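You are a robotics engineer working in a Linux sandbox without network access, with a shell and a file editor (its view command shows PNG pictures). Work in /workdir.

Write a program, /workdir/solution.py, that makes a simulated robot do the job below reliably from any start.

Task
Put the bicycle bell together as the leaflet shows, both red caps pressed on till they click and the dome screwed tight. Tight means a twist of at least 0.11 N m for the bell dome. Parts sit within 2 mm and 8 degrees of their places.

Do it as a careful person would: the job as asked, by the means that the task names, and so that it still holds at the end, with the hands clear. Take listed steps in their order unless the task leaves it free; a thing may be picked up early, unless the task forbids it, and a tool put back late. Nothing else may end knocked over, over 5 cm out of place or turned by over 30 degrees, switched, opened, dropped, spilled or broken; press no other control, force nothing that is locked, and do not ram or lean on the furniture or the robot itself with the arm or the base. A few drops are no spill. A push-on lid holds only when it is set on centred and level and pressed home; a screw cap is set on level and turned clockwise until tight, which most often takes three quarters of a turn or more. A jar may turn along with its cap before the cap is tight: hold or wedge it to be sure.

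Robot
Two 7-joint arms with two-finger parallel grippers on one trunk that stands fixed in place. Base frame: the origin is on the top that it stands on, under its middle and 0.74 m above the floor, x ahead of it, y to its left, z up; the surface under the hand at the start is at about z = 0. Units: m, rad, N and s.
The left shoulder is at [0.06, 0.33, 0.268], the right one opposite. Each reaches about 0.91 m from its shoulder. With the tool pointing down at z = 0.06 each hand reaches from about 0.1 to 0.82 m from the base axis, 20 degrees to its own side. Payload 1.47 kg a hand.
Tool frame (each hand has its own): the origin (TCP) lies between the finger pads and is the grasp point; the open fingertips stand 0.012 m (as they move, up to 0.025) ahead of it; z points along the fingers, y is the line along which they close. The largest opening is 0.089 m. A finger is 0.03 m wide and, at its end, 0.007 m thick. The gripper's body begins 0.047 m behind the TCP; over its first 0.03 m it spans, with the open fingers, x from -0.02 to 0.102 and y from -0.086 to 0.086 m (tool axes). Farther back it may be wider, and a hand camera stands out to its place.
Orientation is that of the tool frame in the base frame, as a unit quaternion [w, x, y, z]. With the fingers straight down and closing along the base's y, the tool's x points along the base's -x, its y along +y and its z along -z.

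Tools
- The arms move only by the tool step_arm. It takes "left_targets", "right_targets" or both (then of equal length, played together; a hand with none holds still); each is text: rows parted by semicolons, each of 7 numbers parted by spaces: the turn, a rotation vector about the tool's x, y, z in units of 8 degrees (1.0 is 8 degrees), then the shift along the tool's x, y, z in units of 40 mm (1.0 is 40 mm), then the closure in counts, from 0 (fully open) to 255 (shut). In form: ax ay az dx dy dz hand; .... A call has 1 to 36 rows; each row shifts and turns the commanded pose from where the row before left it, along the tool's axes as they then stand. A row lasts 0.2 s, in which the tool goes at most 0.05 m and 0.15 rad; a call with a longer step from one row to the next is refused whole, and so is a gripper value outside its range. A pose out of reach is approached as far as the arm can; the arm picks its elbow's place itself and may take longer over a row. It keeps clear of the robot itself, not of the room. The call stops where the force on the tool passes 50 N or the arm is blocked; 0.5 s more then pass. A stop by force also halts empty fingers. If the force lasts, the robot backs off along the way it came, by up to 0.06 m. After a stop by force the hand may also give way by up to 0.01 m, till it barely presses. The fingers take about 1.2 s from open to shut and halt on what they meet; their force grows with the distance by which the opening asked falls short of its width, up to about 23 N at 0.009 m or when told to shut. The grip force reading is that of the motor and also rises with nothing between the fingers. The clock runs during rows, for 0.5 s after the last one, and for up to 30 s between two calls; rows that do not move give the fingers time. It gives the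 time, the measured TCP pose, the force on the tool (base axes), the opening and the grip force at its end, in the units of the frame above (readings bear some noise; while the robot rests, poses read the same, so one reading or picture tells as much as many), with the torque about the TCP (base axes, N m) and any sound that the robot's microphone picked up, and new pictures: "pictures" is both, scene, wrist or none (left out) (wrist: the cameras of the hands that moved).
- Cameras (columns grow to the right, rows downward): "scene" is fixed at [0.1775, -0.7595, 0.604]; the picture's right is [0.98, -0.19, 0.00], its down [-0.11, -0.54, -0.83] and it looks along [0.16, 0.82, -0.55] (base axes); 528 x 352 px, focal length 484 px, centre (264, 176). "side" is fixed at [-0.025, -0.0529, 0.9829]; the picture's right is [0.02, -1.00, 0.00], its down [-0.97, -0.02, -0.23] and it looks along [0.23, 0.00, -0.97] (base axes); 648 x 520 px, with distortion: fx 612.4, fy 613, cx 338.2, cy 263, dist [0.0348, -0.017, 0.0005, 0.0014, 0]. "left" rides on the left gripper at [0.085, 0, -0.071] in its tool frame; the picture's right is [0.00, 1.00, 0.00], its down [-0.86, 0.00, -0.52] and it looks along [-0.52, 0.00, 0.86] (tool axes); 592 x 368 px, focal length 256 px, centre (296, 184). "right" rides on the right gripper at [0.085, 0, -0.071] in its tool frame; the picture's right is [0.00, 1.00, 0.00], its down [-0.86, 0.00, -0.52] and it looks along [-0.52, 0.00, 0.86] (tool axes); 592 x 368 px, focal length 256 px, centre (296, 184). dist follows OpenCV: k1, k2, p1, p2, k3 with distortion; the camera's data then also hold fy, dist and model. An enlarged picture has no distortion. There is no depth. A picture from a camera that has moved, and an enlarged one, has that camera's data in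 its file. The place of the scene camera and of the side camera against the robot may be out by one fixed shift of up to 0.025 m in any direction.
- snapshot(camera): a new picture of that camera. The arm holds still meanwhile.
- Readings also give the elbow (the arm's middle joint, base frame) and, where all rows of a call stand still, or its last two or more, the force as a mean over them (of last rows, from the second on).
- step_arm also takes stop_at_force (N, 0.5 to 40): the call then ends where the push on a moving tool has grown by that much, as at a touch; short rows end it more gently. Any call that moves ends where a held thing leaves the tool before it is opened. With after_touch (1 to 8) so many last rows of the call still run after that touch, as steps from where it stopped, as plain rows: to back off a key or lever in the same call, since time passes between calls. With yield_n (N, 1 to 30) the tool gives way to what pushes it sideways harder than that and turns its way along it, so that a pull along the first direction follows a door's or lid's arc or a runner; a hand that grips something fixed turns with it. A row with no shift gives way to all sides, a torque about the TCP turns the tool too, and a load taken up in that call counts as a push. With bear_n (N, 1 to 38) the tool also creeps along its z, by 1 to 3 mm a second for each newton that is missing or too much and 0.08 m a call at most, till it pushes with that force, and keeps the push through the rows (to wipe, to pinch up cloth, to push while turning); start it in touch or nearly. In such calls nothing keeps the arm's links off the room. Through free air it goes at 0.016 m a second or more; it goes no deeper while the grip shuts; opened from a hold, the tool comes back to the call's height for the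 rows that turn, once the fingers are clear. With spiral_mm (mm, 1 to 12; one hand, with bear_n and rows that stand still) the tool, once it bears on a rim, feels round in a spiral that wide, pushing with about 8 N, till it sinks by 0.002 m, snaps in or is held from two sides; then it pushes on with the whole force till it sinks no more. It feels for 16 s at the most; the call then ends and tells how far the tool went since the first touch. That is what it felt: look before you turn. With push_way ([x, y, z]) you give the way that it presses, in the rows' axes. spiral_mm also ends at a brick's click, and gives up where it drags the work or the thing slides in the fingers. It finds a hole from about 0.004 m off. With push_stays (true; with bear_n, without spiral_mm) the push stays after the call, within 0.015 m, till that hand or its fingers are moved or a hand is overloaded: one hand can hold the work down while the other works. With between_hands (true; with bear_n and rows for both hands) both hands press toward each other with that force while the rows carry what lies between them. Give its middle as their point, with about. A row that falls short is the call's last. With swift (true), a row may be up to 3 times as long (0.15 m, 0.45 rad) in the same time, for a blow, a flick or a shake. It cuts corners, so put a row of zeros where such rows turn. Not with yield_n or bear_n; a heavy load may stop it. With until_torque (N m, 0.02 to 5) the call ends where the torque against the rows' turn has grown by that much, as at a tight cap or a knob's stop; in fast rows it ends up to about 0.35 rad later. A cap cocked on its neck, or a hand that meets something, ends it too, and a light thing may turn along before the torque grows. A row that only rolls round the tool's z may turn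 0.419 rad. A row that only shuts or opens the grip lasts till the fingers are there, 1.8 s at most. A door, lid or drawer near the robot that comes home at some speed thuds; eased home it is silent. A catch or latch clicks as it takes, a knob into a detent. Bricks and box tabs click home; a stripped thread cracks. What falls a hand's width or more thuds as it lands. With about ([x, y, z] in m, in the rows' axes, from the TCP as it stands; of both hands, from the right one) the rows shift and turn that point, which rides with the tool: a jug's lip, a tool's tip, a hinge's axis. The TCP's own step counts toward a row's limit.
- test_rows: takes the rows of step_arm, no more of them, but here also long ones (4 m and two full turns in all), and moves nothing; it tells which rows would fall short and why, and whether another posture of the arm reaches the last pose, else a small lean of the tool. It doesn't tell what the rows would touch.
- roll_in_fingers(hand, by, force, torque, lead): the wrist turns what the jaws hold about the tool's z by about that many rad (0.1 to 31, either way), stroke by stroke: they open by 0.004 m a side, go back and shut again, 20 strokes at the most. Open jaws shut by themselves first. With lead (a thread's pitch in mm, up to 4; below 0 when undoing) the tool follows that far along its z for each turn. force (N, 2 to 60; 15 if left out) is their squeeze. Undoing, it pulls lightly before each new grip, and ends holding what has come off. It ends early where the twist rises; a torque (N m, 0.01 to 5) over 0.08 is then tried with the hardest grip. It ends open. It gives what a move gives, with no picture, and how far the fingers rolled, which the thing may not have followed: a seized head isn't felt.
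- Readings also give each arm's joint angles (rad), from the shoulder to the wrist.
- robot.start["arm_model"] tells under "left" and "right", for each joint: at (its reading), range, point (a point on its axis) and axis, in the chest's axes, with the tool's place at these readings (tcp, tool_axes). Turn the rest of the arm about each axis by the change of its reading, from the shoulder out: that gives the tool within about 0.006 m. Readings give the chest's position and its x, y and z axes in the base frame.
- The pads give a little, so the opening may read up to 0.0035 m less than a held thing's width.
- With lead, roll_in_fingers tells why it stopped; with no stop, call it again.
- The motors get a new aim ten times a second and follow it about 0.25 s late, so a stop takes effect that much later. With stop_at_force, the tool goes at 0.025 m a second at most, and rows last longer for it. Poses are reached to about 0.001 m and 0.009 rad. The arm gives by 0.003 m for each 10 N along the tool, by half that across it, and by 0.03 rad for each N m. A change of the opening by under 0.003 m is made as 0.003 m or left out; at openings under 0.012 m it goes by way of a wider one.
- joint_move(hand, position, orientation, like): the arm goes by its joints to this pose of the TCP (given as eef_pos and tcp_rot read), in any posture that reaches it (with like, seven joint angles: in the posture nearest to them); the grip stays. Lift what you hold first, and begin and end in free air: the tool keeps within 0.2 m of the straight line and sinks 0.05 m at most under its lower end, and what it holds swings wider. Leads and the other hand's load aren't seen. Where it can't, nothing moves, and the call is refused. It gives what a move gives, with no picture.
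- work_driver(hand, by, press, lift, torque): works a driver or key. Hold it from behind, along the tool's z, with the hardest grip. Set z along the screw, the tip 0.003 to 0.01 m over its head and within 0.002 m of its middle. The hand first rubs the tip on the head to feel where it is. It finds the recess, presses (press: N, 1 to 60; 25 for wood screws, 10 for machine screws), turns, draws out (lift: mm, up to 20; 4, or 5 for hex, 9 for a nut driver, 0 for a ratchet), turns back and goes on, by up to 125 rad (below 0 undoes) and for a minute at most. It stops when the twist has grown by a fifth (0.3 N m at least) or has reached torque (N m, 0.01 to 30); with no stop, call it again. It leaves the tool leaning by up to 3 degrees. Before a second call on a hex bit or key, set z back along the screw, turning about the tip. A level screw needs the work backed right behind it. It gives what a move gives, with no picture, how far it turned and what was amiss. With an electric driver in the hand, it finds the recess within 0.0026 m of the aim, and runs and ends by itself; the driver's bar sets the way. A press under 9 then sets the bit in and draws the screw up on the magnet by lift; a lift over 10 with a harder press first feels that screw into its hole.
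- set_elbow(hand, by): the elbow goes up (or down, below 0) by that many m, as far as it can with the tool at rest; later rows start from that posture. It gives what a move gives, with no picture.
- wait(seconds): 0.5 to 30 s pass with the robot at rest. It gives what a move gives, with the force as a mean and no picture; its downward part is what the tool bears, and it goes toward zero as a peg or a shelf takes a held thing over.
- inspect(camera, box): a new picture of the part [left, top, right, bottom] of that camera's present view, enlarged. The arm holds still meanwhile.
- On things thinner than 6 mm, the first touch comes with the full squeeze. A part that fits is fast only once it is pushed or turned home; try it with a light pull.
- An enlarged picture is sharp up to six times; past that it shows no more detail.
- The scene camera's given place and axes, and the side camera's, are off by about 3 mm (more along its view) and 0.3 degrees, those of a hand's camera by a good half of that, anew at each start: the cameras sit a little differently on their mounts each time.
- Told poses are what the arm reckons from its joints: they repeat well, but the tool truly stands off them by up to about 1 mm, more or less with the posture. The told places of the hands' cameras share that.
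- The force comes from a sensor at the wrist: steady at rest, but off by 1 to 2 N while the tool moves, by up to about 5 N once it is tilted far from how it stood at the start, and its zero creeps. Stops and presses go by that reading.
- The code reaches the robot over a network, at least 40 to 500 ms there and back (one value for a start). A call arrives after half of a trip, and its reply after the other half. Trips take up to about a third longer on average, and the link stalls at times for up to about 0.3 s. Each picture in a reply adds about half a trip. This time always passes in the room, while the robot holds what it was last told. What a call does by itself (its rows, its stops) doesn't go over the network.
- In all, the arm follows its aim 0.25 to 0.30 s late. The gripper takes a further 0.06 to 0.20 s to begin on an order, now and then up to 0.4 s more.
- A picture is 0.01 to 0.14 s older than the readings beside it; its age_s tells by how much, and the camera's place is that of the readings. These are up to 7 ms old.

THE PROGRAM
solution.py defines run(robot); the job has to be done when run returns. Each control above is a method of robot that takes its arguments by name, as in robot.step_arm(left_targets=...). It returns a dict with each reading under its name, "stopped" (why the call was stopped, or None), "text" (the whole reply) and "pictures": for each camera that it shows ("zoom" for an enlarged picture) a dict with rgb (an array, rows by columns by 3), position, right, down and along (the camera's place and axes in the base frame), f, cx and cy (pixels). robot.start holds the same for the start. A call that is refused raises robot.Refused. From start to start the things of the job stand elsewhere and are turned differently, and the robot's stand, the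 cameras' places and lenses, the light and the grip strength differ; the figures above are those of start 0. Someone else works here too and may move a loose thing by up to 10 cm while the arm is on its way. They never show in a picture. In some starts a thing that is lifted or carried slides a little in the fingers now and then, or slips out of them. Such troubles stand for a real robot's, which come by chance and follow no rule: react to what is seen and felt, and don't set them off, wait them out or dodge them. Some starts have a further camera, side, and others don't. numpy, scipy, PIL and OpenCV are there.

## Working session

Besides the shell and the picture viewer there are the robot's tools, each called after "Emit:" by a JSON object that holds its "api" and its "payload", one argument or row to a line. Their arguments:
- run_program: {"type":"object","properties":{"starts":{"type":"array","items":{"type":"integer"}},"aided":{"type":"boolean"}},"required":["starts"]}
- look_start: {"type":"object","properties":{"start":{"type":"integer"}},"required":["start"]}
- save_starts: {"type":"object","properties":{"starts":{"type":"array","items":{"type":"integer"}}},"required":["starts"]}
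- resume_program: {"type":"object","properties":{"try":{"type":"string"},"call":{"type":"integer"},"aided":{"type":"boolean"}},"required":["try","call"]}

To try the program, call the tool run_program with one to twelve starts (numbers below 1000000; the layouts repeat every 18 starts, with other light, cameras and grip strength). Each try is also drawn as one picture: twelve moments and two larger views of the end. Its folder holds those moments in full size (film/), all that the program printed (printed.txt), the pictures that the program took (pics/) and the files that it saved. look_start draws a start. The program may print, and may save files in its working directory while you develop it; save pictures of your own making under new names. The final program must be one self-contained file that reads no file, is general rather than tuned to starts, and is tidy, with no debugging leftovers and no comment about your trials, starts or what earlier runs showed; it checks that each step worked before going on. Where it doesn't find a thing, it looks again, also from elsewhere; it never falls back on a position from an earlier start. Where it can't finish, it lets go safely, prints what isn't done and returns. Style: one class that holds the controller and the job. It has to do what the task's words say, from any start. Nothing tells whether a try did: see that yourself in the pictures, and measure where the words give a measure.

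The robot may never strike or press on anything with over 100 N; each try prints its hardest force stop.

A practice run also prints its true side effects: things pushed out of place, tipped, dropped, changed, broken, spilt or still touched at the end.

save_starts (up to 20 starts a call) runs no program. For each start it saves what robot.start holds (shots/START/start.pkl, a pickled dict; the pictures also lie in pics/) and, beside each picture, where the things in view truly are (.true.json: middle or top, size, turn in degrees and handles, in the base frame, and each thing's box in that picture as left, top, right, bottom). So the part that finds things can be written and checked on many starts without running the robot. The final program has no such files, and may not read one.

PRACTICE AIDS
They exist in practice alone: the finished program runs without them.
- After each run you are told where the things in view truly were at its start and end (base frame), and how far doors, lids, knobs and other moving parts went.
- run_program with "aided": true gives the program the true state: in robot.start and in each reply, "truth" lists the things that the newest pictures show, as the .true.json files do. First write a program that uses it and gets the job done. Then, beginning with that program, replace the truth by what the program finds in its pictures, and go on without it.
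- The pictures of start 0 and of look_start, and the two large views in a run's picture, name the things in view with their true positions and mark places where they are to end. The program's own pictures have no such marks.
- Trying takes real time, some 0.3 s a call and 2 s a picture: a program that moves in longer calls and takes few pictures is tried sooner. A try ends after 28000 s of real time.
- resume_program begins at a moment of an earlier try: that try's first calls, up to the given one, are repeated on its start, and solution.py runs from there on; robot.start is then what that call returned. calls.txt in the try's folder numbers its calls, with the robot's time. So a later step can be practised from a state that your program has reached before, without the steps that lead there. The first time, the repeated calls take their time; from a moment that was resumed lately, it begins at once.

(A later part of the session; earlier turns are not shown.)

```bash
cd /workdir; ls; ls src dev runs; cat runs/013_start0/trace.txt | tail -80
```

```text
dev
pics
runs
shots
solution.py
src
start0
v
dev:
clicks.py
dbg.py
e1.py
e2.py
e3.py
e4.py
e5.py
geo.py
kin.py
lib.py
m_dome.py
m_fing.py
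m_parts.py
m_stand.py
mk.sh
mk2.sh
off.py
sh2.py
sheet.py
show.py
stand.pkl
stand2.pkl
t.py
t1.py
t2.py
t3.py
t4.py
t5.py
tri.py
truth.py
x1.py
x2.py
x3.py

runs:
002_start2
003_start2
005_start0
006_start0
007_start0
008_start0
009_start3
010_start18
010_start31
011_start109
011_start112
011_start114
011_start117
011_start118
011_start121
011_start123
011_start125
012_start13
013_start0

src:
a_geo.py
b_vis.py
b_wsee.py
b_xkin.py
c_arm.py
d_find.py
e_job.py
   sight rotor v[51] at [191.38 137.11  35.72] yaw -6.8 tilt 0.3 q 0.77 d [ 4.38 -6.51 -0.78 -0.14 -0.24 -6.8 ]
185 swing l [300. 370. 520.] 0 err [-0.2  0.4  0.5] F [ 0.3  0.2 -0.1] Tz 0.02 w 0.0 [ -9 -31  -1  95   0 116  -9]  
187 swing r [182.6  67.9 190. ] 83 err [ 0.3 -0.7  0.4] F [ 0.3 -0.1 -0.2] Tz 0.00 w 20.9 [ 70  -7   3 131   0  56 -10]  
189 move r [182.6  67.9 148.3] 83 err [ 0.4 -0.1  0.4] F [-0.  -0.3  0.1] Tz 0.00 w 20.9  right joints allow a turn about the tool's z of: [3.142, -2.793]
190 move r [190.9 137.4 148.1] 83 err [ 0.  -0.4  0.3] F [ 0.2  0.7 -0.2] Tz 0.00 w 20.9  right joints allow a turn about the tool's z of: [3.142, -2.967]
192 move r [191.2 137.3  89.1] 83 err [-0.6  0.3  0.6] F [-0.3 -0.6 -0.1] Tz 0.01 w 20.9  right joints allow a turn about the tool's z of: [3.316, -3.665]
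   sight rotor v[52] at [190.5  136.66  36.06] yaw -6.7 tilt 0.2 q 0.93 d [-0.82 -0.56  0.34  0.15  0.07  0.12]
   sight rotor v[53] at [190.82 137.48  36.57] yaw -6.7 tilt 0.1 q 0.84 d [-0.61  0.3   0.85  0.14  0.12  0.06]
   cross_sight rotor v[52, 53] at [190.59 136.62  35.36] yaw -6.6 tilt 0.2 q 0.77 d [-0.13 -0.88 -1.21 -0.08  0.32  0.09]
193 move r [190.6 136.6  72.8] 83 err [-0.1  0.2 -0.5] F [ 0.3 -0.1 -0. ] Tz 0.00 w 20.9  right joints allow a turn about the tool's z of: [3.665, -3.665]
195 move r [190.6 136.6  52.8] 83 err [0.1 0.2 0.2] F [0.3 0.1 0. ] Tz 0.00 w 20.9  right joints allow a turn about the tool's z of: [3.665, -3.665]
197 move r [190.6 136.6  52.8] 83 err [-0.   0.1  0.2] F [ 0.3 -0.  -0.3] Tz 0.00 w 11.9  right joints allow a turn about the tool's z of: [3.665, -3.665]
   fit rotor v[54] at [190.61 136.48  35.86] yaw -6.7 tilt 0.4 q 0.86 d [ 0.02  0.18  0.29 -0.34 -0.06 -0.15]
199 move r [190.6 136.6  72.8] 83 err [ 0.   0.3 -0.1] F [ 0.2  0.1 -0.1] Tz 0.00 w 11.9  right joints allow a turn about the tool's z of: [3.665, -3.665]
   fit rotor v[55] at [190.71 136.93  56.08] yaw -6.7 tilt 0.4 q 0.82 d [ 0.01  0.16  0.27 -0.34 -0.12 -0.16]
== place rotor [  0.24  -0.03  16.97 126.98 127.15  -0.29]
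201 move r [190.6 136.6 190. ] 83 err [0.  0.3 0.3] F [-0.1 -0.5  0.2] Tz 0.00 w 11.9  right joints allow a turn about the tool's z of: [3.142, -0.698]
203 swing r [ 236.2 -130.6  204.1] 90 err [-0.3 -0.3  0.1] F [ 0.6  0.3 -0.5] Tz 0.01 w 11.9 [ 48 -41   0 156   0  65 -42]  
204 move r [ 236.2 -130.6  204.1] 90 err [ 0.4 -0.3 -0. ] F [ 0.7  0.2 -0.3] Tz 0.01 w 11.9  right joints allow a turn about the tool's z of: [4.712, -3.491]
206 move r [236.1 -60.6 204.3] 90 err [-0.8  0.5  0.3] F [0.5 0.2 0.1] Tz 0.01 w 11.9  right joints allow a turn about the tool's z of: [4.538, -3.491]
208 move r [235.7 -60.5 158.3] 90 err [-0.5  0.6 -0.1] F [-0.1  0.2 -0.1] Tz 0.01 w 11.9  right joints allow a turn about the tool's z of: [4.538, -3.316]
   sight stand v[56] at [234.16 -59.99  72.63] yaw 0.1 tilt 0.2 q 0.79 d [-0.97  0.07 -0.16 -0.02  0.05  0.15]
   sight stand v[57] at [234.48 -59.87  72.2 ] yaw 0.3 tilt 0.2 q 0.86 d [-0.65  0.19 -0.59 -0.03  0.05  0.3 ]
   cross_sight stand v[56, 57] at [234.41 -59.96  72.07] yaw 0.0 tilt 0.2 q 0.62 d [-0.07 -0.08 -0.13 -0.07  0.04 -0.23]
   fit rotor v[58] at [236.22 -60.78 142.03] yaw 0.0 tilt 0.4 q 0.82 d [0.01 0.18 0.18 0.21 0.01 0.02]
211 move r [234.5 -60.4 137.4] 90 err [-0.3  0.2  0.5] F [ 0.6 -0.1  0.6] Tz 0.01 w 11.9  right joints allow a turn about the tool's z of: [4.538, -3.316]
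218 move r [234.5 -60.4 108.4] 90 err [ 0.1 -0.  -0.5] F [ 0.2 -0.4 -0. ] Tz 0.01 w 11.9  right joints allow a turn about the tool's z of: [4.363, -2.618]
   fit rotor v[59] at [234.37 -59.87  92.66] yaw 0.0 tilt 0.2 q 0.82 d [ 0.    0.18  0.17 -0.05  0.11  0.02]
219 move r [234.5 -60.4 108.4] 90 err [ 0.2 -0.  -0.5] F [ 0.3 -0.5  0.1] Tz 0.01 w 21.2  right joints allow a turn about the tool's z of: [4.363, -2.618]
222 move r [234.5 -60.4 157.4] 90 err [ 0.2 -0.2 -0.6] F [-0.1 -0.1 -0.3] Tz 0.00 w 21.2  right joints allow a turn about the tool's z of: [4.538, -3.316]
   sight rotor v[60] at [234.38 -59.41  91.71] yaw -0.0 tilt 0.3 q 0.86 d [-0.1   0.53  0.14 -0.09  0.06 -0.05]
== pick ring
224 move r [234.5 -60.4 190. ] 90 err [ 0.1 -0.4 -0.2] F [ 0.3  0.  -0.1] Tz 0.00 w 21.2  right joints allow a turn about the tool's z of: [4.538, -3.491]
226 swing r [ 300. -370.  520.] 0 err [ 0.1  0.3 -0.7] F [ 0.4 -0.4  0.1] Tz 0.00 w 21.2 [ -9 -31   0  95   0 116  -9]  
228 swing l [ 237.1 -114.3  190. ] -120 err [-0.  -0.2  0.4] F [-0.  -0.2 -0. ] Tz 0.02 w 0.0 [ 57   4  11 119  -1  57 -51]  
230 move l [ 237.1 -114.3  144.9] -120 err [ 0.2 -0.3  0.1] F [ 0.5 -0.2 -0.1] Tz 0.03 w 22.0  left joints allow a turn about the tool's z of: [2.094, -4.014]
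231 move l [ 202.1 -174.9  145. ] -120 err [ 0.3 -0.3  0.7] F [ 0.3 -0.2 -0.2] Tz 0.02 w 22.0  left joints allow a turn about the tool's z of: [0.175, -4.014]
233 move l [ 202.1 -175.    80.3] -120 err [0.1 0.1 0.5] F [ 0.1 -0.5 -0.2] Tz 0.03 w 22.0  left joints allow a turn about the tool's z of: [2.967, -4.363]
   sight ring v[61] at [ 199.98 -179.     26.18] yaw -0.0 tilt 0.0 q 1.00 d [ 1.45  2.1   1.88  0.09 -0.05  0.  ]
   sight ring v[62] at [ 200.25 -179.42   25.47] yaw -0.0 tilt 0.0 q 0.94 d [ 1.72  1.67  1.17  0.11 -0.06 -0.  ]
   cross_sight ring v[61, 62] at [ 200.01 -178.97   25.18] yaw -0.0 tilt 0.1 q 0.28 d [-0.24  0.45 -0.28  0.03  0.01  0.  ]
236 move l [ 202.1 -175.   190. ] -120 err [-0.2 -0.   0.5] F [ 0.4 -0.3  0. ] Tz 0.02 w 22.0  left joints allow a turn about the tool's z of: [0.0, -3.84]
238 swing l [ 270.9 -232.3  190. ] 180 err [ 0.  -0.4  0.3] F [-0.3 -0.2 -0.1] Tz 0.03 w 22.0 [  67   27    3   87   -1   66 -110]  
239 move l [ 270.9 -232.3  144.9] 180 err [ 0.1 -0.7  0. ] F [-0.1 -0.2 -0.2] Tz 0.02 w 22.0  left joints allow a turn about the tool's z of: [1.222, -5.411]
241 move l [ 200.9 -232.3  145. ] 180 err [-23.4   0.3   0.4] F [-0.   0.   0.3] Tz 0.02 w 22.0 [  70   27    5   96   -3   58 -105] FAIL left hand out of reach, approached as far as the arm can: row 3 (row 3: the arm would meet the other arm; short by 0.023 m and 0.0 rad) left joints allow a turn about the tool's z of: [1.396, -5.411]
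242 move l [ 224.3 -232.   144.6] -180 err [-0.1 -0.1  0. ] F [-0.1  0.1  0.2] Tz 0.02 w 0.0  left joints allow a turn about the tool's z of: [1.396, -5.411]
243 move l [ 224.3 -232.   190. ] -180 err [ 0.1 -0.6 43.2] F [-0.3 -0.  -0.1] Tz 0.02 w 0.0 [  70   27    5   95   -3   58 -105] FAIL left hand out of reach, approached as far as the arm can: row 1 (row 1: the arm would meet the other arm; short by 0.021 m and 0.0 rad) left joints allow a turn about the tool's z of: [1.396, 0.0]
247 swing l [ 340. -180.  320.] 0 err [0.1 0.4 0.5] F [-0.   0.2  0.1] Tz 0.02 w 0.0 [ 90  18 -31  83  -1  75  62]  
   sight ring v[65] at [ 194.63 -231.45   25.02] yaw 0.0 tilt 0.0 q 0.98 d [ 1.63  1.01  0.02 -0.02 -0.02 -0.  ]
254 swing l [ 271.6 -231.4  190. ] -180 err [ 0.1 -0.7  0.5] F [-0.1 -0.3  0. ] Tz 0.02 w 0.0 [  67   27    3   87   -2   66 -110]  
255 move l [ 271.6 -231.4  145. ] -180 err [-0.3 -0.3  0. ] F [ 0.  -0.3  0. ] Tz 0.01 w 22.0  left joints allow a turn about the tool's z of: [1.222, -5.411]
257 move l [ 201.6 -231.4  145. ] -180 err [-21.9  -0.1   0. ] F [-0.2 -0.3  0.2] Tz 0.02 w 22.0 [  70   26    5   96   -3   58 -104] FAIL left hand out of reach, approached as far as the arm can: row 3 (row 3: the arm would meet the other arm; short by 0.022 m and 0.0 rad) left joints allow a turn about the tool's z of: [1.396, -5.411]
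258 move l [ 223.5 -231.5  145. ] 180 err [-0.1  0.1  0.1] F [-0.2 -0.3  0.1] Tz 0.02 w 0.0  left joints allow a turn about the tool's z of: [1.396, -5.411]
259 move l [ 223.5 -231.5  190. ] 180 err [ 0.1  0.  45.1] F [-0.2 -0.1  0.1] Tz 0.02 w 0.0 [  70   26    5   96   -3   58 -104] FAIL left hand out of reach, approached as far as the arm can: row 1 (row 1: the arm would meet the other arm; short by 0.023 m and 0.0 rad) left joints allow a turn about the tool's z of: [1.396, -5.411]
263 swing l [ 340. -180.  320.] 0 err [0.3 0.  0.1] F [-0.3  0.3  0.3] Tz 0.03 w 0.0 [ 88  18 -28  83  -2  75  62]  
   sight ring v[68] at [ 194.57 -231.54   24.89] yaw 0.0 tilt 0.0 q 1.00 d [ 1.57  0.74 -0.11 -0.02 -0.    0.  ]
270 swing l [ 271.6 -231.5  190. ] -180 err [ 0.3 -0.5  0.3] F [-0.3 -0.7  0.2] Tz 0.02 w 0.0 [  66   27    4   87   -2   66 -109]  
271 move l [ 271.6 -231.5  145. ] -180 err [-0.3 -0.3 -0.6] F [-0.2 -0.2 -0.1] Tz 0.02 w 22.0  left joints allow a turn about the tool's z of: [1.222, -5.411]
272 move l [ 201.6 -231.5  145. ] -180 err [-21.8   0.2   0. ] F [ 0.  -0.2  0.2] Tz 0.02 w 22.0 [  71   26    4   96   -2   58 -105] FAIL left hand out of reach, approached as far as the arm can: row 3 (row 3: the arm would meet the other arm; short by 0.022 m and 0.0 rad) left joints allow a turn about the tool's z of: [1.396, -5.411]
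274 move l [ 223.4 -231.3  145. ] 180 err [-0.3 -0.   0. ] F [-0.1 -0.1  0.1] Tz 0.02 w 0.0  left joints allow a turn about the tool's z of: [1.396, -5.411]
275 move l [ 223.4 -231.3  190. ] 180 err [-0.2 -0.2 45. ] F [-0.1 -0.1  0.1] Tz 0.02 w 0.0 [  70   27    4   95   -2   58 -105] FAIL left hand out of reach, approached as far as the arm can: row 1 (row 1: the arm would meet the other arm; short by 0.023 m and 0.0 rad) left joints allow a turn about the tool's z of: [1.396, -5.411]
279 swing l [ 340. -180.  320.] 0 err [ 0.4 -0.3  0.1] F [-0.1  0.1  0.2] Tz 0.02 w 0.0 [ 89  18 -28  83  -2  75  62]  
   sight ring v[71] at [ 195.01 -231.35   25.22] yaw 0.0 tilt 0.0 q 0.98 d [ 0.51  0.81  0.22 -0.01 -0.01 -0.  ]
283 swing l [ 158.  -171.3  190. ] 0 err [-0.1  0.1  0.4] F [-0.1  0.4 -0.1] Tz 0.03 w 0.0 [ 80  10  -1 111   0  59  79]  
284 move l [ 158.  -171.3  145. ] 0 err [ 0.  -0.1  0.2] F [-0.2  0.4  0. ] Tz 0.02 w 22.0  left joints allow a turn about the tool's z of: [1.745, -1.745]
286 move l [ 188.  -231.3  145. ] 0 err [-17.5 -36.3   0.4] F [-0.  -0.   0.2] Tz 0.02 w 22.0 [ 78  18   0 109   0  54  78] FAIL left hand out of reach, approached as far as the arm can: row 2 (row 2: the arm would meet the other arm; short by 0.018 m and 0.0 rad) left joints allow a turn about the tool's z of: [1.92, 0.0]
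Traceback (most recent call last):
  File "solution.py", line 903, in run
    Dbg(robot).run()
    ~~~~~~~~~~~~~~^^
  File "solution.py", line 856, in run
    self.place(name, seat, self.pick(name, seat))
                           ~~~~~~~~~^^^^^^^^^^^^
  File "solution.py", line 898, in pick
    P('== pick', name); return super().pick(name, *a)
                               ~~~~~~~~~~~~^^^^^^^^^^
  File "solution.py", line 802, in pick
    raise RuntimeError(f"the {name} could not be picked up")
RuntimeError: the ring could not be picked up
```

```bash
cd /workdir; cat src/a_geo.py src/b_vis.py
```

```text
"""Puts the bicycle bell together: lever, gear, rotor, two rings, two caps and the dome.

Lengths are in mm and angles in degrees; a pose is a 4 x 4 matrix. Things are found by colour in
the hand cameras' pictures and then measured by fitting the edges of their shapes.
"""
from collections import namedtuple

import cv2
import numpy as np
from scipy.spatial.transform import Rotation

# ---------------------------------------------------------------------------------- poses


def pose(at=(0, 0, 0), turn=(0, 0, 0)):
    """The pose with this origin and this rotation vector."""
    matrix = np.eye(4)
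    matrix[:3, :3] = Rotation.from_rotvec(np.array(turn, float), degrees=True).as_matrix()
    matrix[:3, 3] = at
    return matrix


def shift(x=0.0, y=0.0, z=0.0):
    return pose((x, y, z))


def spin(angle):
    return pose(turn=(0, 0, angle))


def inverse(matrix):
    return np.linalg.inv(matrix)


def carry(matrix, points):
    return np.asarray(points, float) @ matrix[:3, :3].T + matrix[:3, 3]


def turn_of(matrix):
    return Rotation.from_matrix(matrix[:3, :3]).as_rotvec(degrees=True)


def yaw_of(matrix):
    return np.degrees(np.arctan2(matrix[1, 0], matrix[0, 0]))


def tilt_of(matrix):
    return np.degrees(np.arccos(np.clip(matrix[2, 2], -1, 1)))


def wrap(angle, period=360):
    return (angle + period / 2) % period - period / 2


def hand_pose(at, facing, pitch=0.0):
    """Fingers down, with the hand's camera on the side that `facing` points to."""
    return pose(at, (0, 0, facing)) @ pose(turn=(180, 0, 0)) @ pose(turn=(0, pitch, 0))


# ---------------------------------------------------------------------------------- shapes
# A shape is a list of pieces. A piece may have "edges" (rows of point and tangent), "planes"
# that bound it and hide what lies behind, and a "cone" or "hull" whose outline depends on the eye.


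def line(a, b, pitch=0.8):
    a, b = np.array(a, float), np.array(b, float)
    length = np.linalg.norm(b - a)
    count = max(2, round(length / pitch))
    along = (np.arange(count)[:, None] + 0.5) / count
    return np.hstack([a + along * (b - a), np.tile((b - a) / length, (count, 1))])


def circle(radius, z, at=(0, 0)):
    count = int(np.clip(8 * radius, 12, 100))
    angle = (np.arange(count) + 0.5) * 2 * np.pi / count
    c, s = np.cos(angle), np.sin(angle)
    return np.stack([at[0] + radius * c, at[1] + radius * s, z + 0 * c, -s, c, 0 * c], 1)


def marks(*edges):
    return {"edges": np.vstack(edges)}


def rod(radius, z0, z1, show="", at=(0, 0), top=None):
    """An upright cylinder or cone; `show` picks its t(op), b(ottom) and s(ide) edges."""
    top = radius if top is None else top
    taper = (radius - top) / (z1 - z0)
    angle = np.linspace(0, 2 * np.pi, 24, endpoint=False)
    normals = np.stack([np.cos(angle), np.sin(angle), taper + 0 * angle], 1)
    sides = np.column_stack([normals, normals @ [*at, z0] + 0.99 * radius])
    rims = [circle(r, z, at) for r, z, key in ((top, z1, "t"), (radius, z0, "b")) if key in show]
    piece = {"planes": np.vstack([sides, [0, 0, 1, z1], [0, 0, -1, -z0]])}
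    if rims:
        piece["edges"] = np.vstack(rims)
    if "s" in show:
        piece["cone"] = (np.array(at, float), radius, top, z0, z1)
    return piece


def slab(corners, z0, z1, show="", pitch=0.8):
    """An upright prism on a convex, anticlockwise outline."""
    planes, edges = [[0, 0, 1, z1], [0, 0, -1, -z0]], []
    for a, b in zip(corners, [*corners[1:], corners[0]]):
        normal = np.array([b[1] - a[1], a[0] - b[0]]) / np.hypot(b[0] - a[0], b[1] - a[1])
        planes.append([*normal, 0, normal @ a])
        ends = {"t": ((*a, z1), (*b, z1)), "b": ((*a, z0), (*b, z0)), "s": ((*a, z0), (*a, z1))}
        edges += [line(*ends[key], pitch) for key in show]
    return {"planes": np.array(planes), **(marks(*edges) if edges else {})}


def box(x0, x1, y0, y1):
    return [(x0, y0), (x1, y0), (x1, y1), (x0, y1)]


def turned(corners, angle):
    return [tuple(carry(spin(angle), (x, y, 0))[:2]) for x, y in corners]


def outline(shape, eye):
    """All edges of a shape as seen from `eye`, both in the shape's own frame."""
    edges = [piece["edges"] for piece in shape if "edges" in piece]
    for piece in shape:
        if "cone" in piece:
            at, r0, r1, z0, z1 = piece["cone"]
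            x, y, z = eye - [*at, z0]
            spread = np.arccos(np.clip((r0 - (r0 - r1) / (z1 - z0) * z) / np.hypot(x, y), -1, 1))
            for angle in np.arctan2(y, x) + np.array([spread, -spread]):
                way = np.array([np.cos(angle), np.sin(angle)])
                edges.append(line([*(at + r0 * way), z0], [*(at + r1 * way), z1]))
        if "hull" in piece:
            ahead = -eye / np.linalg.norm(eye)
            rays = piece["hull"] - eye
            flat = rays @ np.linalg.svd([ahead])[2][1:].T / (rays @ ahead)[:, None]
            rim = piece["hull"][cv2.convexHull(np.float32(1000 * flat), returnPoints=False)[:, 0]]
            tangents = np.roll(rim, -1, 0) - np.roll(rim, 1, 0)
            edges.append(np.hstack([rim, tangents / np.linalg.norm(tangents, axis=1)[:, None]]))
    return np.vstack(edges)


def hidden(shape, points, eye):
    """Which points the shape hides from `eye`, all in the shape's own frame."""
    covered = np.zeros(len(points), bool)
    for planes in (piece["planes"] for piece in shape if "planes" in piece):
        rate = (eye - points) @ planes[:, :3].T
        reach = (planes[:, 3] - 0.06 - points @ planes[:, :3].T) / np.where(rate == 0, 1e-9, rate)
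        covered |= np.where(rate < 0, reach, 0).max(1) < np.where(rate >= 0, reach, 1).min(1)
    return covered


def tip_reach(width):
    """How far the fingertips stand ahead of the TCP at this opening."""
    return np.sqrt(55 ** 2 - (width / 2 - 9) ** 2) - 30


FINGER_AXES = np.array([[0, 1, 0, 0], [0, 0, 1, 0], [1, 0, 0, 0], [0, 0, 0, 1.0]])


def fingers(width, margin=0.0):
    """Both fingers; FINGER_AXES is this shape's pose in the tool frame."""
    tip, shape = tip_reach(width) + margin, []

    def plate(end, length, half, radius):
        angles = np.radians([0, 45, 90])
        near = [(end - radius + radius * np.sin(a), radius - half - radius * np.cos(a)) for a in angles]
        return [(end - length, -half), *near, *[(x, -y) for x, y in near[::-1]], (end - length, half)]

    for side in (1, -1):
        face, joint, back, strip = (side * (width / 2 + d) for d in (-margin, 1.9, 7 + margin, 12.5))
        shape += [slab(plate(tip, 38.4, 16 + margin, 2.6), *sorted((joint, back)), "tb", 1.5),
                  slab(plate(tip - 0.5, 36.5, 14.7 + margin, 2.4), *sorted((face, joint)), "b" if side > 0 else "t", 1.5),
                  slab(plate(tip - 8, 42, 7, 6.6), *sorted((back, strip))),
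                  slab(box(tip - 70, tip - 44, -16, 16), *sorted((joint, joint + side * 28))),
                  marks(*[line((tip - z, x, a + 0.3 * side), (tip - z, x, b - 0.3 * side), 0.3) for z, x, a, b in
                          ((0.76, 15.24, joint, back), (1.2, 14, face, joint))])]
    return shape


# The stand's origin is the foot of the centre post; the notch for the lever faces its -x.
LEVER_PIN, GEAR_PIN, PEGS = (-20, -2), (0, -14), ((0, 15.5), (0, -15.5))
STAND = [
    rod(28, -1, 0, "b"), marks(circle(28, 4), circle(26.2, 4)),
    rod(4, 0, 3, "ts"), rod(2.5, 3, 29, "s"), rod(2.5, 29, 30, "t", top=1.6),
    rod(2, 0, 8.2, "s", LEVER_PIN), rod(2, 8.2, 9, "t", LEVER_PIN, 1.2),
    rod(1.55, 0, 8.9, "s", GEAR_PIN), rod(1.55, 8.9, 9.6, "t", GEAR_PIN, 0.77),
    slab(box(-15.8, 15.8, 32.8, 49.6), -63, -7.3, "t", 2), slab(box(-12, 12, -45, 32), -32, -6),
    slab(box(-31.6, 31.6, -61.4, 61.4), -72, -63, "t", 4),
    *[slab([(x + u, y + v) for a in range(0, 360, 60) for u, v in turned([(5.94, 0)], a)], -63, -57.8, "t", 2)
      for x in (-22.9, 22.9) for y in (-52.8, 52.8)]]

# A part's origin is the top of its bore, the dome's the middle of its rim.
LEVER = [rod(4.8, -7, 0, "ts"), marks(circle(2.85, 0)),
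         slab(box(-20.1, -16.5, -7.7, 7.7), -6.2, 6.1, "tbs"), slab(box(-16.5, -4, -3.55, 3.55), -7, -4.7, "tb"),
         slab(turned([(3, -3.1), (18.74, -6.1), (19.3, 0), (18.74, 6.1), (3, 3.1)], -31.35), -7, -4.44, "tb")]
GEAR = [rod(8.6, -5, 0), marks(circle(1.8, 0)),
        *[slab(turned([(8.55, -1.03), (10.3, -0.58), (10.3, 0.58), (8.55, 1.03)], a), -5, 0) for a in range(0, 360, 18)],
        marks(*[line((*p, 0), (*q, 0), 0.9) for a in range(0, 360, 18)
                for tooth in [turned([(8.55, -1.03), (10.3, -0.58), (10.3, 0.58), (8.55, 1.03), (8.45, 1.66)], a)]
                for p, q in zip(tooth, tooth[1:])])]
ROTOR = [rod(6, -9, 0, "ts"), marks(circle(3.24, 0)), rod(4, -16.5, -9),
         slab(box(-4.95, 4.95, -20.4, 20.4), -8, -5.5, "tb"),
         *[piece for peg in PEGS for piece in (rod(2.5, -5.5, -2.5, "t", peg), rod(1.6, -2.5, 0.9, "s", peg),
                                               rod(1.6, 0.9, 1.5, "t", peg, 1.0))]]
RING = [rod(7, -3, 0, "tbs"), marks(circle(3.83, 0))]
CAP = [rod(5, -7, -1, "tbs"), rod(5, -1, 0, "t", top=4)]
DOME_PROFILE = [(29, 0), (29, 4), (28.8, 8), (28.3, 11), (27.5, 14), (26.4, 16.5), (25, 19), (23.3, 21.2),
                (21.2, 23.2), (18.5, 25), (15, 26.6), (11, 27.8), (6.25, 28.6)]
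DOME = [{"hull": np.vstack([circle(r, z)[:, :3] for r, z in DOME_PROFILE])},
        marks(circle(6.25, 30), circle(6.25, 30)), rod(6.25, 28.6, 30, "b"),
        *[rod(r0 - 0.3, z0, z1, top=r1 - 0.3) for (r0, z0), (r1, z1) in zip(DOME_PROFILE[::2], DOME_PROFILE[2::2])]]

# ---------------------------------------------------------------------------------- fitting
# A view holds a picture ("rgb", and smoothed as "soft"), its lens ("f", "centre"), the poses of
# the "camera" and the "tool", and the "screens": (shape, pose) pairs that stand in the way.


def project(view, points):
    local = carry(inverse(view["camera"]), points)
    return view["centre"] + view["f"] * local[..., :2] / local[..., 2:]


def ground(view, pixels, z):
    """Where the rays through these pixels meet the level plane at height z."""
    flat = (np.asarray(pixels, float) - view["centre"]) / view["f"]
    rays = np.concatenate([flat, np.ones_like(flat[..., :1])], -1) @ view["camera"][:3, :3].T
    eye = view["camera"][:3, 3]
    return eye + rays * (z - eye[2]) / np.minimum(rays[..., 2:], -1e-3)


def crisp(view):
    """The view with soft reflections taken out, for the mirror-bright dome."""
    return {**view, "soft": 2 * (view["soft"] - cv2.GaussianBlur(view["soft"], (0, 0), 2))}


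def screened(view, points):
    covered = np.zeros(len(points), bool)
    for shape, where in view["screens"]:
        covered |= hidden(shape, carry(inverse(where), points), carry(inverse(where), view["camera"][:3, 3]))
    return covered


def trace(view, shape, where, whole=False):
    """The shape's visible edge points, their pixels and normals, and how many it could show."""
    eye = view["camera"][:3, 3]
    edges = outline(shape, carry(inverse(where), eye))
    points = carry(where, edges[:, :3])
    pixels = project(view, points)
    tangents = project(view, carry(where, edges[:, :3] + 0.1 * edges[:, 3:])) - pixels
    normals = tangents[:, ::-1] * [-1, 1] / (np.linalg.norm(tangents, axis=1)[:, None] + 1e-9)
    facing = ~hidden(shape, edges[:, :3], carry(inverse(where), eye))
    framed = ((pixels > 4) & (pixels < np.array(view["rgb"].shape[1::-1]) - 4)).all(1)
    seen = facing & (framed | whole) & ~screened(view, points)
    return points[seen], pixels[seen], normals[seen], facing.sum()


def nearest_edges(view, pixels, normals, span):
    """How far along each normal the nearest clear edge lies, and its contrast."""
    steps = np.arange(-span - 1, span + 1.01, 0.5)
    spots = pixels[:, None] + steps[:, None] * normals[:, None] - 0.5
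    across = normals[:, None, ::-1] * [-1, 1]
    profile = sum(cv2.remap(view["soft"], np.float32(spots + side * across), None, cv2.INTER_LINEAR,
                            borderMode=cv2.BORDER_REPLICATE) for side in (-1.5, 0, 1.5)) / 3
    slope = np.linalg.norm(profile[:, 2:] - profile[:, :-2], axis=2)
    peak = (slope[:, 1:-1] >= slope[:, :-2]) & (slope[:, 1:-1] >= slope[:, 2:])
    merit = np.minimum(slope[:, 1:-1], 0.5) * peak * np.exp(-0.5 * (steps[2:-2] / (0.6 * span)) ** 2)
    rows, best = np.arange(len(pixels)), merit.argmax(1)
    before, top, after = (slope[rows, best + k] for k in range(3))
    offsets = steps[best + 2] + 0.25 * (before - after) / np.minimum(before - 2 * top + after, -1e-6)
    return offsets, np.where(merit.max(1) > 0, top, 0)


def fit(views, shape, guess, slack, start=None, spans=(8, 6, 4, 3, 2.5, 2.5)):
    """Refines a pose against the edges in all views. `slack` is how far it may be from `guess`,
    along and about its own axes. Returns it with the share of its edges that every view shows."""
    where, share = guess if start is None else start, 0.0
    stiffness = np.diag(1 / np.array(slack, float) ** 2)
    for span in spans:
        rates, offsets, weights, share = [], [], [], 1.0
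        for view in views:
            points, pixels, normals, total = trace(view, view.get("shape", shape), where)
            if len(points) < 10:
                return where, 0.0
            offset, contrast = nearest_edges(view, pixels, normals, span)
            local = carry(inverse(view["camera"]), points)
            pull = np.column_stack([normals, -(normals * local[:, :2]).sum(1) / local[:, 2]])
            pull = (pull * view["f"] / local[:, 2:]) @ view["camera"][:3, :3].T @ where[:3, :3]
            rates.append(np.hstack([pull, np.radians(np.cross(carry(inverse(where), points), pull))]))
            offsets.append(offset * (contrast > 0))
            weights.append(np.clip(contrast / 0.4 - 0.2, 0, 1) * min(4, 150 / len(points)))
            share = min(share, np.sum((contrast > 0.16) & (np.abs(offset) < 1.3)) / max(len(points), total / 2))
        rates, offsets, weights = np.vstack(rates), np.concatenate(offsets), np.concatenate(weights)
        gap = inverse(where) @ guess
        gap, step = np.r_[gap[:3, 3], turn_of(gap)], np.zeros(6)
        for _ in range(5):
            trust = weights / (1 + ((offsets - rates @ step) / (span / 3.5)) ** 2)
            step = np.linalg.solve(rates.T * trust @ rates + stiffness, rates.T * trust @ offsets + stiffness @ gap)
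        where = where @ pose(step[:3], step[3:])
    return where, share


def search(view, shape, guesses, radius, keep=3):
    """Slides each guess over the picture, by up to `radius`, and returns the best placings."""
    small = cv2.resize(view["soft"], None, fx=0.5, fy=0.5, interpolation=cv2.INTER_AREA)
    gx, gy = (cv2.Sobel(small, cv2.CV_32F, *order) / 8 for order in ((1, 0), (0, 1)))
    power = (gx * gx + gy * gy).sum(2) + 0.06
    field = np.dstack([(gx * gx - gy * gy).sum(2) / power, 2 * (gx * gy).sum(2) / power])
    field = cv2.GaussianBlur(field, (0, 0), 0.8)
    found = []
    for guess in guesses:
        points, pixels, normals, _ = trace(view, shape, guess, whole=True)
        if len(points) < 10:
            continue
        depth = carry(inverse(view["camera"]), points)[:, 2].mean()
        reach = int(radius * view["f"] / depth / 2) + 1
        size = 2 * reach + 1
        padded = np.pad(field, ((size, size), (size, size), (0, 0)))
        score = np.zeros((size, size), np.float32)
        for (u, v), (nx, ny) in zip((pixels // 2).astype(int) + reach + 1, normals):
            if 0 <= u <= padded.shape[1] - size and 0 <= v <= padded.shape[0] - size:
                score += padded[v:v + size, u:u + size] @ np.float32([nx * nx - ny * ny, 2 * nx * ny])
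        v, u = np.unravel_index(score.argmax(), score.shape)
        move = view["camera"][:3, :3] @ [u - reach, v - reach, 0] * 2 * depth / view["f"]
        found.append((score.max() / len(points), shift(*move) @ guess))
    return [where for _, where in sorted(found, key=lambda entry: -entry[0])[:keep]]


def sight(view, shape, guesses, radius, slack):
    """The best fit in one view, from guesses that may be up to `radius` off."""
    fits = [fit([view], shape, start, slack) for start in search(view, shape, guesses, radius)]
    return max(fits, key=lambda result: result[1], default=(guesses[0], 0.0))


def cross_sight(views, shape, poses, slack):
    """One fit to several views, begun where the rays through their single fits meet."""
    normal, target = 1e-4 * np.eye(3), 1e-4 * poses[-1][:3, 3]
    for view, where in zip(views, poses):
        ray = where[:3, 3] - view["camera"][:3, 3]
        across = np.eye(3) - np.outer(ray, ray) / (ray @ ray)
        normal, target = normal + across, target + across @ where[:3, 3]
    return fit(views, shape, pose(np.linalg.solve(normal, target), turn_of(poses[-1])), slack)
```

```bash
cd /workdir; cat src/b_wsee.py src/b_xkin.py src/c_arm.py
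```

```text
# ---------------------------------------------------------------------------------- colours
GRID = 1.5


def ramp(values, low, high):
    return np.clip((values - low) / (high - low), 0, 1)


def colours(view, table):
    """How much each pixel looks like each kind of thing, given the table top's colour."""
    red, green, blue = np.moveaxis(np.log((cv2.GaussianBlur(np.float32(view["rgb"]), (0, 0), 0.6) + 4) / table), 2, 0)
    warm, cool = red - green, blue - green
    grey = ramp(cool, 0.08, 0.18) * ramp(warm, -0.42, -0.32)
    return {"stand": ramp(-warm, 0.33, 0.45), "paper": grey * ramp(green, -0.1, 0.1),
            "lever": ramp(cv2.medianBlur(np.uint8(np.clip(60 * green + 150, 0, 255)), 41) / 60 - 2.5 - green, 0.4, 0.8)
            * ramp(warm, -0.33, -0.25),  "gear": grey * ramp(green, 0.15, 0.4),
            "rotor": ramp(-cool, 0.28, 0.45), "ring": ramp(-cool, 0.06, 0.16) * ramp(-warm, -0.1, 0),
            "cap": ramp(warm, 0.15, 0.35), "dome": grey * ramp(green, -0.7, -0.3)}


def plan_view(view, image, z):
    """The image laid flat on the plane at height z, and the place of each of its cells."""
    xs, ys = np.arange(-20, 620, GRID), view["camera"][1, 3] + np.arange(-450, 450, GRID)
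    cells = np.stack([*np.meshgrid(xs, ys, indexing="ij"), np.full((len(xs), len(ys)), z)], -1)
    pixels = np.float32(project(view, cells) - 0.5)
    pixels[carry(inverse(view["camera"]), cells)[..., 2] < 20] = -9
    return cv2.remap(np.float32(image), pixels, None, cv2.INTER_LINEAR), cells


def patches(view, likeness, z, inner, outer):
    """Places where the likeness fills a disc of the inner radius and ends within the outer."""
    flat, cells = plan_view(view, likeness, z)
    steps = GRID * np.arange(-int((outer + 8) / GRID), int((outer + 8) / GRID) + 1)
    radius = np.hypot(*np.meshgrid(steps, steps))
    core, rim = radius <= inner, (radius >= outer) & (radius <= outer + 8)
    score = cv2.filter2D(flat, -1, np.float32(core / core.sum() - 1.5 * rim / rim.sum()))
    found = []
    while score.max() > 0.1 and len(found) < 12:
        best = np.unravel_index(score.argmax(), score.shape)
        found.append(cells[best])
        score[np.linalg.norm(cells - cells[best], axis=2) < outer] = 0
    return found


def paper_edge(view, likeness):
    """Points along the near, lower edges of the leaflets that stand on the table."""
    flat, cells = plan_view(view, likeness, 0)
    solid = cv2.morphologyEx(np.uint8(flat > 0.5), cv2.MORPH_CLOSE, np.ones((3, 3), np.uint8))
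    count, labels, stats, _ = cv2.connectedComponentsWithStats(solid)
    far = stats[:, cv2.CC_STAT_TOP] * GRID > 300
    sheets = (far & (stats[:, cv2.CC_STAT_AREA] * GRID ** 2 > 5000))[labels]
    columns = np.flatnonzero(sheets.any(0))[::4]
    return cells[sheets.argmax(0)[columns], columns, :2]


# ---------------------------------------------------------------------------------- arm and hand
HANDS = ("left", "right")
WRISTS = (0, 150, -150)
OPEN = 88.9


def arm_chain(arm, angles):
    """The tool's pose at these joint angles, and a point and the axis of every joint."""
    link, points, axes = shift(*arm["chest"]), [], []
    for point, axis, change in zip(arm["point"], arm["axis"], angles - arm["at"]):
        points.append(carry(link, point))
        axes.append(link[:3, :3] @ axis)
        joint = np.eye(4)
        joint[:3, :3] = cv2.Rodrigues(axis * np.radians(change))[0]
        joint[:3, 3] = point - joint[:3, :3] @ point
        link = link @ joint
    return link @ arm["tool"], np.array(points), np.array(axes)


def joint_angles(arm, goal, wrist):
    """Joint angles that reach the goal with the forearm rolled by `wrist`, or None.
    Unrolled, the wrist lies between shoulder and hand; rolled over, the hand gets nearer the base."""
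    x, y = goal[:2, 3] - arm["point"][0, :2]
    bearing, sense = np.degrees(np.arctan2(y, x)), np.sign(arm["axis"][0, 2])
    twist = sense * (bearing - yaw_of(goal))
    angles = np.array([sense * bearing, -20, 0, 130, 0, 70, twist], float)
    if wrist:
        angles += [0.4 * wrist, -10, -0.4 * wrist, 20, wrist, -120, 180]
    free = [0, 1, 2, 3, 5, 6]
    for _ in range(40):
        tool, points, axes = arm_chain(arm, angles)
        error = np.r_[goal[:3, 3] - tool[:3, 3], 4 * turn_of(goal @ inverse(tool))]
        if np.linalg.norm(error) < 0.3:
            angles[[0, 2, 6]] = wrap(angles[[0, 2, 6]])
            return angles if np.all((angles > arm["range"][:, 0]) & (angles < arm["range"][:, 1])) else None
        rates = np.hstack([np.radians(np.cross(axes, tool[:3, 3] - points)), 4 * axes])[free]
        step = np.linalg.solve(rates @ rates.T + 0.02 * np.eye(6), rates @ error)
        angles[free] += step / max(1, np.abs(step).max() / 20)
    return None


def strain(arm, angles):
    """How awkward a posture is: joints near their ends, or the elbow out to the side."""
    if angles is None:
        return np.inf
    margins = np.minimum(angles - arm["range"][:, 0], arm["range"][:, 1] - angles)
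    elbow = arm_chain(arm, angles)[1][3]
    return (np.sum(np.clip(1 - margins / [30, 20, 20, 8, 10, 10, 45], 0, 1) ** 2) * 4 + abs(angles[6]) / 300
            + max(0, abs(elbow[1]) - 370) / 30 + max(0, -elbow[0]) / 200 + 0.5 * bool(angles[4]))


def hand_cloud(width):
    """Points on the underside of fingers, gripper body and camera, in the tool frame."""
    def sheet(x0, x1, y0, y1, z):
        xs, ys = np.linspace(x0, x1, int((x1 - x0) / 8) + 2), np.linspace(y0, y1, int((y1 - y0) / 8) + 2)
        return [(x, side * y, z) for x in xs for y in ys for side in (1, -1)]
    tip, inner = tip_reach(width), width / 2
    return np.array(sheet(-16, 16, inner, inner + 7, tip) + sheet(-8, 8, inner, inner + 13, tip - 8)
                    + sheet(-20, 20, inner, inner + 28, tip - 40) + sheet(-22, 22, 0, inner + 42, -47)
                    + sheet(20, 104, 0, 18, -50) + sheet(-55, 40, 0, 50, -75))


# ---------------------------------------------------------------------------------- the job
TRAVEL, ROLL_HEIGHT = 190, 270
# Things to keep clear of, as upright cylinders: x, y, radius, top.
ROBOT_POSTS = [(0, 0, 48, 900), (55, 0, 32, 100)]
STAND_POSTS = [(0, 0, 30, 32), (-38, 0, 9, 14), (0, 41, 19, -6), (0, -33, 16, -6), (0, 35, 41, -56), (0, -35, 41, -56)]

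# rest: height of the origin on its board or the table; patch: radii of its colour patch;
# period: its turn of symmetry; width, opening: jaws on it and round it; tips: where the
# fingertips hold it, above its origin; entry: how far it slides down its pin.
Kind = namedtuple("Kind", "shape rest patch period width opening tips entry")
KINDS = {"stand": Kind(STAND, 72, (40, 72), 360, 0, 0, 0, 0),
         "lever": Kind(LEVER, 27, (15, 25), 360, 4, 16, 0.8, 9),
         "gear": Kind(GEAR, 29.5, (8, 14), 18, 19, 28, -4, 9.6),
         "rotor": Kind(ROTOR, 36.5, (12, 23), 180, 12, 21, -7.5, 27),
         "ring": Kind(RING, 25, (7, 11), 0, 14, 22, -5, 7),
         "cap": Kind(CAP, 27, (5, 10), 0, 10, 18, -5, 4),
         "dome": Kind(DOME, 0, (21, 33), 0, 57, 74, 10, 26)}


class BellAssembly:
    """Controller of both arms and their cameras, and the job itself."""

    def __init__(self, robot):
        self.robot, self.state = robot, robot.start
        self.hand = "left"
        self.aim = {hand: self.tool(hand) for hand in HANDS}
        self.closure = dict.fromkeys(HANDS, 0)
        self.arms = {hand: self.read_arm(hand) for hand in HANDS}
        self.told_mount = {hand: inverse(self.tool(hand)) @ self.told_camera(robot.start["pictures"][hand])
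                           for hand in HANDS}
        self.mount = dict(self.told_mount)
        self.calibrated = set()
        self.known = {name: [] for name in KINDS}
        self.paper = np.zeros((0, 2))
        self.wrist = dict.fromkeys(HANDS, 0)
        self.fitted = []
        self.held = None

    # ------------------------------------------------------------------------------ readings

    def read_arm(self, hand):
        model = self.robot.start["arm_model"][hand]
        axes = np.array(model["axis"])
        turn = Rotation.from_matrix(np.array(model["tool_axes"]).T).as_rotvec(degrees=True)
        return {"at": np.degrees(model["at"]), "range": np.degrees(model["range"]),
                "point": 1000 * np.array(model["point"]), "axis": axes / np.linalg.norm(axes, axis=1)[:, None],
                "tool": pose(1000 * np.array(model["tcp"]), turn),
                "chest": 1000 * np.array(self.robot.start["chest position"])}

    def tool(self, hand=None):
        w, x, y, z = self.state[f"{hand or self.hand}_tcp_rot"]
        return pose(1000 * np.array(self.state[f"{hand or self.hand}_eef_pos"]),
                    Rotation.from_quat([x, y, z, w]).as_rotvec(degrees=True))

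    def width(self):
        return 1000 * self.state[f"{self.hand}_grip_width"]

    def force(self):
        return np.array(self.state[f"{self.hand}_force"])

    @staticmethod
    def told_camera(picture):
        axes = Rotation.from_matrix(np.array([picture[key] for key in ("right", "down", "along")]).T)
        return pose(1000 * np.array(picture["position"]), axes.as_rotvec(degrees=True))

    def look(self, at=None, size=None):
        """A view through the working hand's camera, enlarged to show `size` mm around `at`."""
        whole = self.robot.start["pictures"][self.hand]
        if at is None:
            picture = self.robot.snapshot(camera=self.hand)["pictures"][self.hand]
        else:
            frame = np.array(whole["rgb"].shape[1::-1])
            x, y, depth = carry(inverse(self.tool() @ self.mount[self.hand]), at)
            half = frame / 2 * np.clip(size * whole["f"] / depth / frame[1], 1 / 6, 1)
            middle = np.clip([whole["cx"], whole["cy"]] + whole["f"] * np.array([x, y]) / depth, half, frame - half)
            window = [round(v) for v in (*(middle - half), *(middle + half))]
            picture = self.robot.inspect(camera=self.hand, box=window)["pictures"]["zoom"]
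        tool = self.told_camera(picture) @ inverse(self.told_mount[self.hand])
        rgb = np.asarray(picture["rgb"])
        return {"rgb": rgb, "soft": cv2.GaussianBlur(np.sqrt(np.float32(rgb) + 4), (0, 0), 1),
                "f": picture["f"], "centre": np.array([picture["cx"], picture["cy"]]),
                "camera": tool @ self.mount[self.hand], "tool": tool,
                "screens": [(fingers(self.width(), 0.3), tool @ FINGER_AXES)]}

    # ------------------------------------------------------------------------------ motion

    def rows(self, goal, pace, closure):
        """Rows that lead from the commanded pose straight to the goal, `pace` mm at a time."""
        way = inverse(self.aim[self.hand]) @ goal
        turn = turn_of(way)
        count = int(max(1, np.ceil(np.linalg.norm(way[:3, 3]) / pace), np.ceil(np.linalg.norm(turn) / 8)))
        steps = [carry(pose(turn=-turn * k / count), way[:3, 3] / count) for k in range(count)]
        return [" ".join(f"{v:.5f}" for v in (*(turn / count / 8), *(step / 40))) + f" {closure}" for step in steps]

    def move(self, goal=None, pace=30, width=None, rest=0, **options):
        """Moves the working hand straight to the goal; tells whether it got there unhindered."""
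        hand = self.hand
        goal = self.aim[hand] if goal is None else goal
        if width is not None:
            self.closure[hand] = int(np.clip(round(255 * (1 - width / OPEN)), 0, 255))
        rows = self.rows(goal, pace, self.closure[hand]) + [f"0 0 0 0 0 0 {self.closure[hand]}"] * rest
        for first in range(0, len(rows), 36):
            self.state = self.robot.step_arm(**{f"{hand}_targets": "; ".join(rows[first:first + 36])}, **options)
            if self.state["stopped"]:
                break
        return self.arrive(goal)

    def arrive(self, goal):
        """Whether the last call reached its goal; later rows start from there, or else from the hand."""
        arrived = not self.state["stopped"] and np.linalg.norm((self.tool() - goal)[:3, 3]) < 12
        self.aim[self.hand] = goal if arrived else self.tool()
        return arrived

    def in_reach(self, goal):
        rows = "; ".join(self.rows(goal, 1000, self.closure[self.hand]))
        return "fall short" not in self.robot.test_rows(**{f"{self.hand}_targets": rows})["text"]

    def rise(self, height=TRAVEL):
        """Draws the hand straight up to at least this height."""
        missing = height - self.aim[self.hand][2, 3]
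        return missing < 1 or self.move(shift(z=missing) @ self.aim[self.hand])

    def swing(self, goal, wrist=0):
        """Carries the hand by the joints to a goal in free air; the forearm rolls over only high up."""
        hand = self.hand
        stages = [goal]
        if wrist != self.wrist[hand]:
            self.rise(ROLL_HEIGHT)
            stages.insert(0, shift(z=max(0, ROLL_HEIGHT - goal[2, 3])) @ goal)
        self.rise()
        for stage in stages:
            angles = joint_angles(self.arms[hand], stage, wrist)
            if angles is None:
                continue
            x, y, z, w = Rotation.from_matrix(stage[:3, :3]).as_quat().tolist()
            try:
                self.state = self.robot.joint_move(hand=hand, position=(stage[:3, 3] / 1000).tolist(),
                                                   orientation=[w, x, y, z], like=np.radians(angles).tolist())
            except self.robot.Refused:
                return False
            self.wrist[hand] = wrist
            if not self.arrive(stage):
                return False
        return angles is not None

    def park(self):
        """Puts the working hand high on its own side, clear of the work and of the other arm."""
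        self.swing(hand_pose((300, 370 if self.hand == "left" else -370, 520), 0))

    def use(self, hand):
        if hand != self.hand:
            self.park()
            self.hand = hand
        if hand not in self.calibrated:
            self.calibrate()
```

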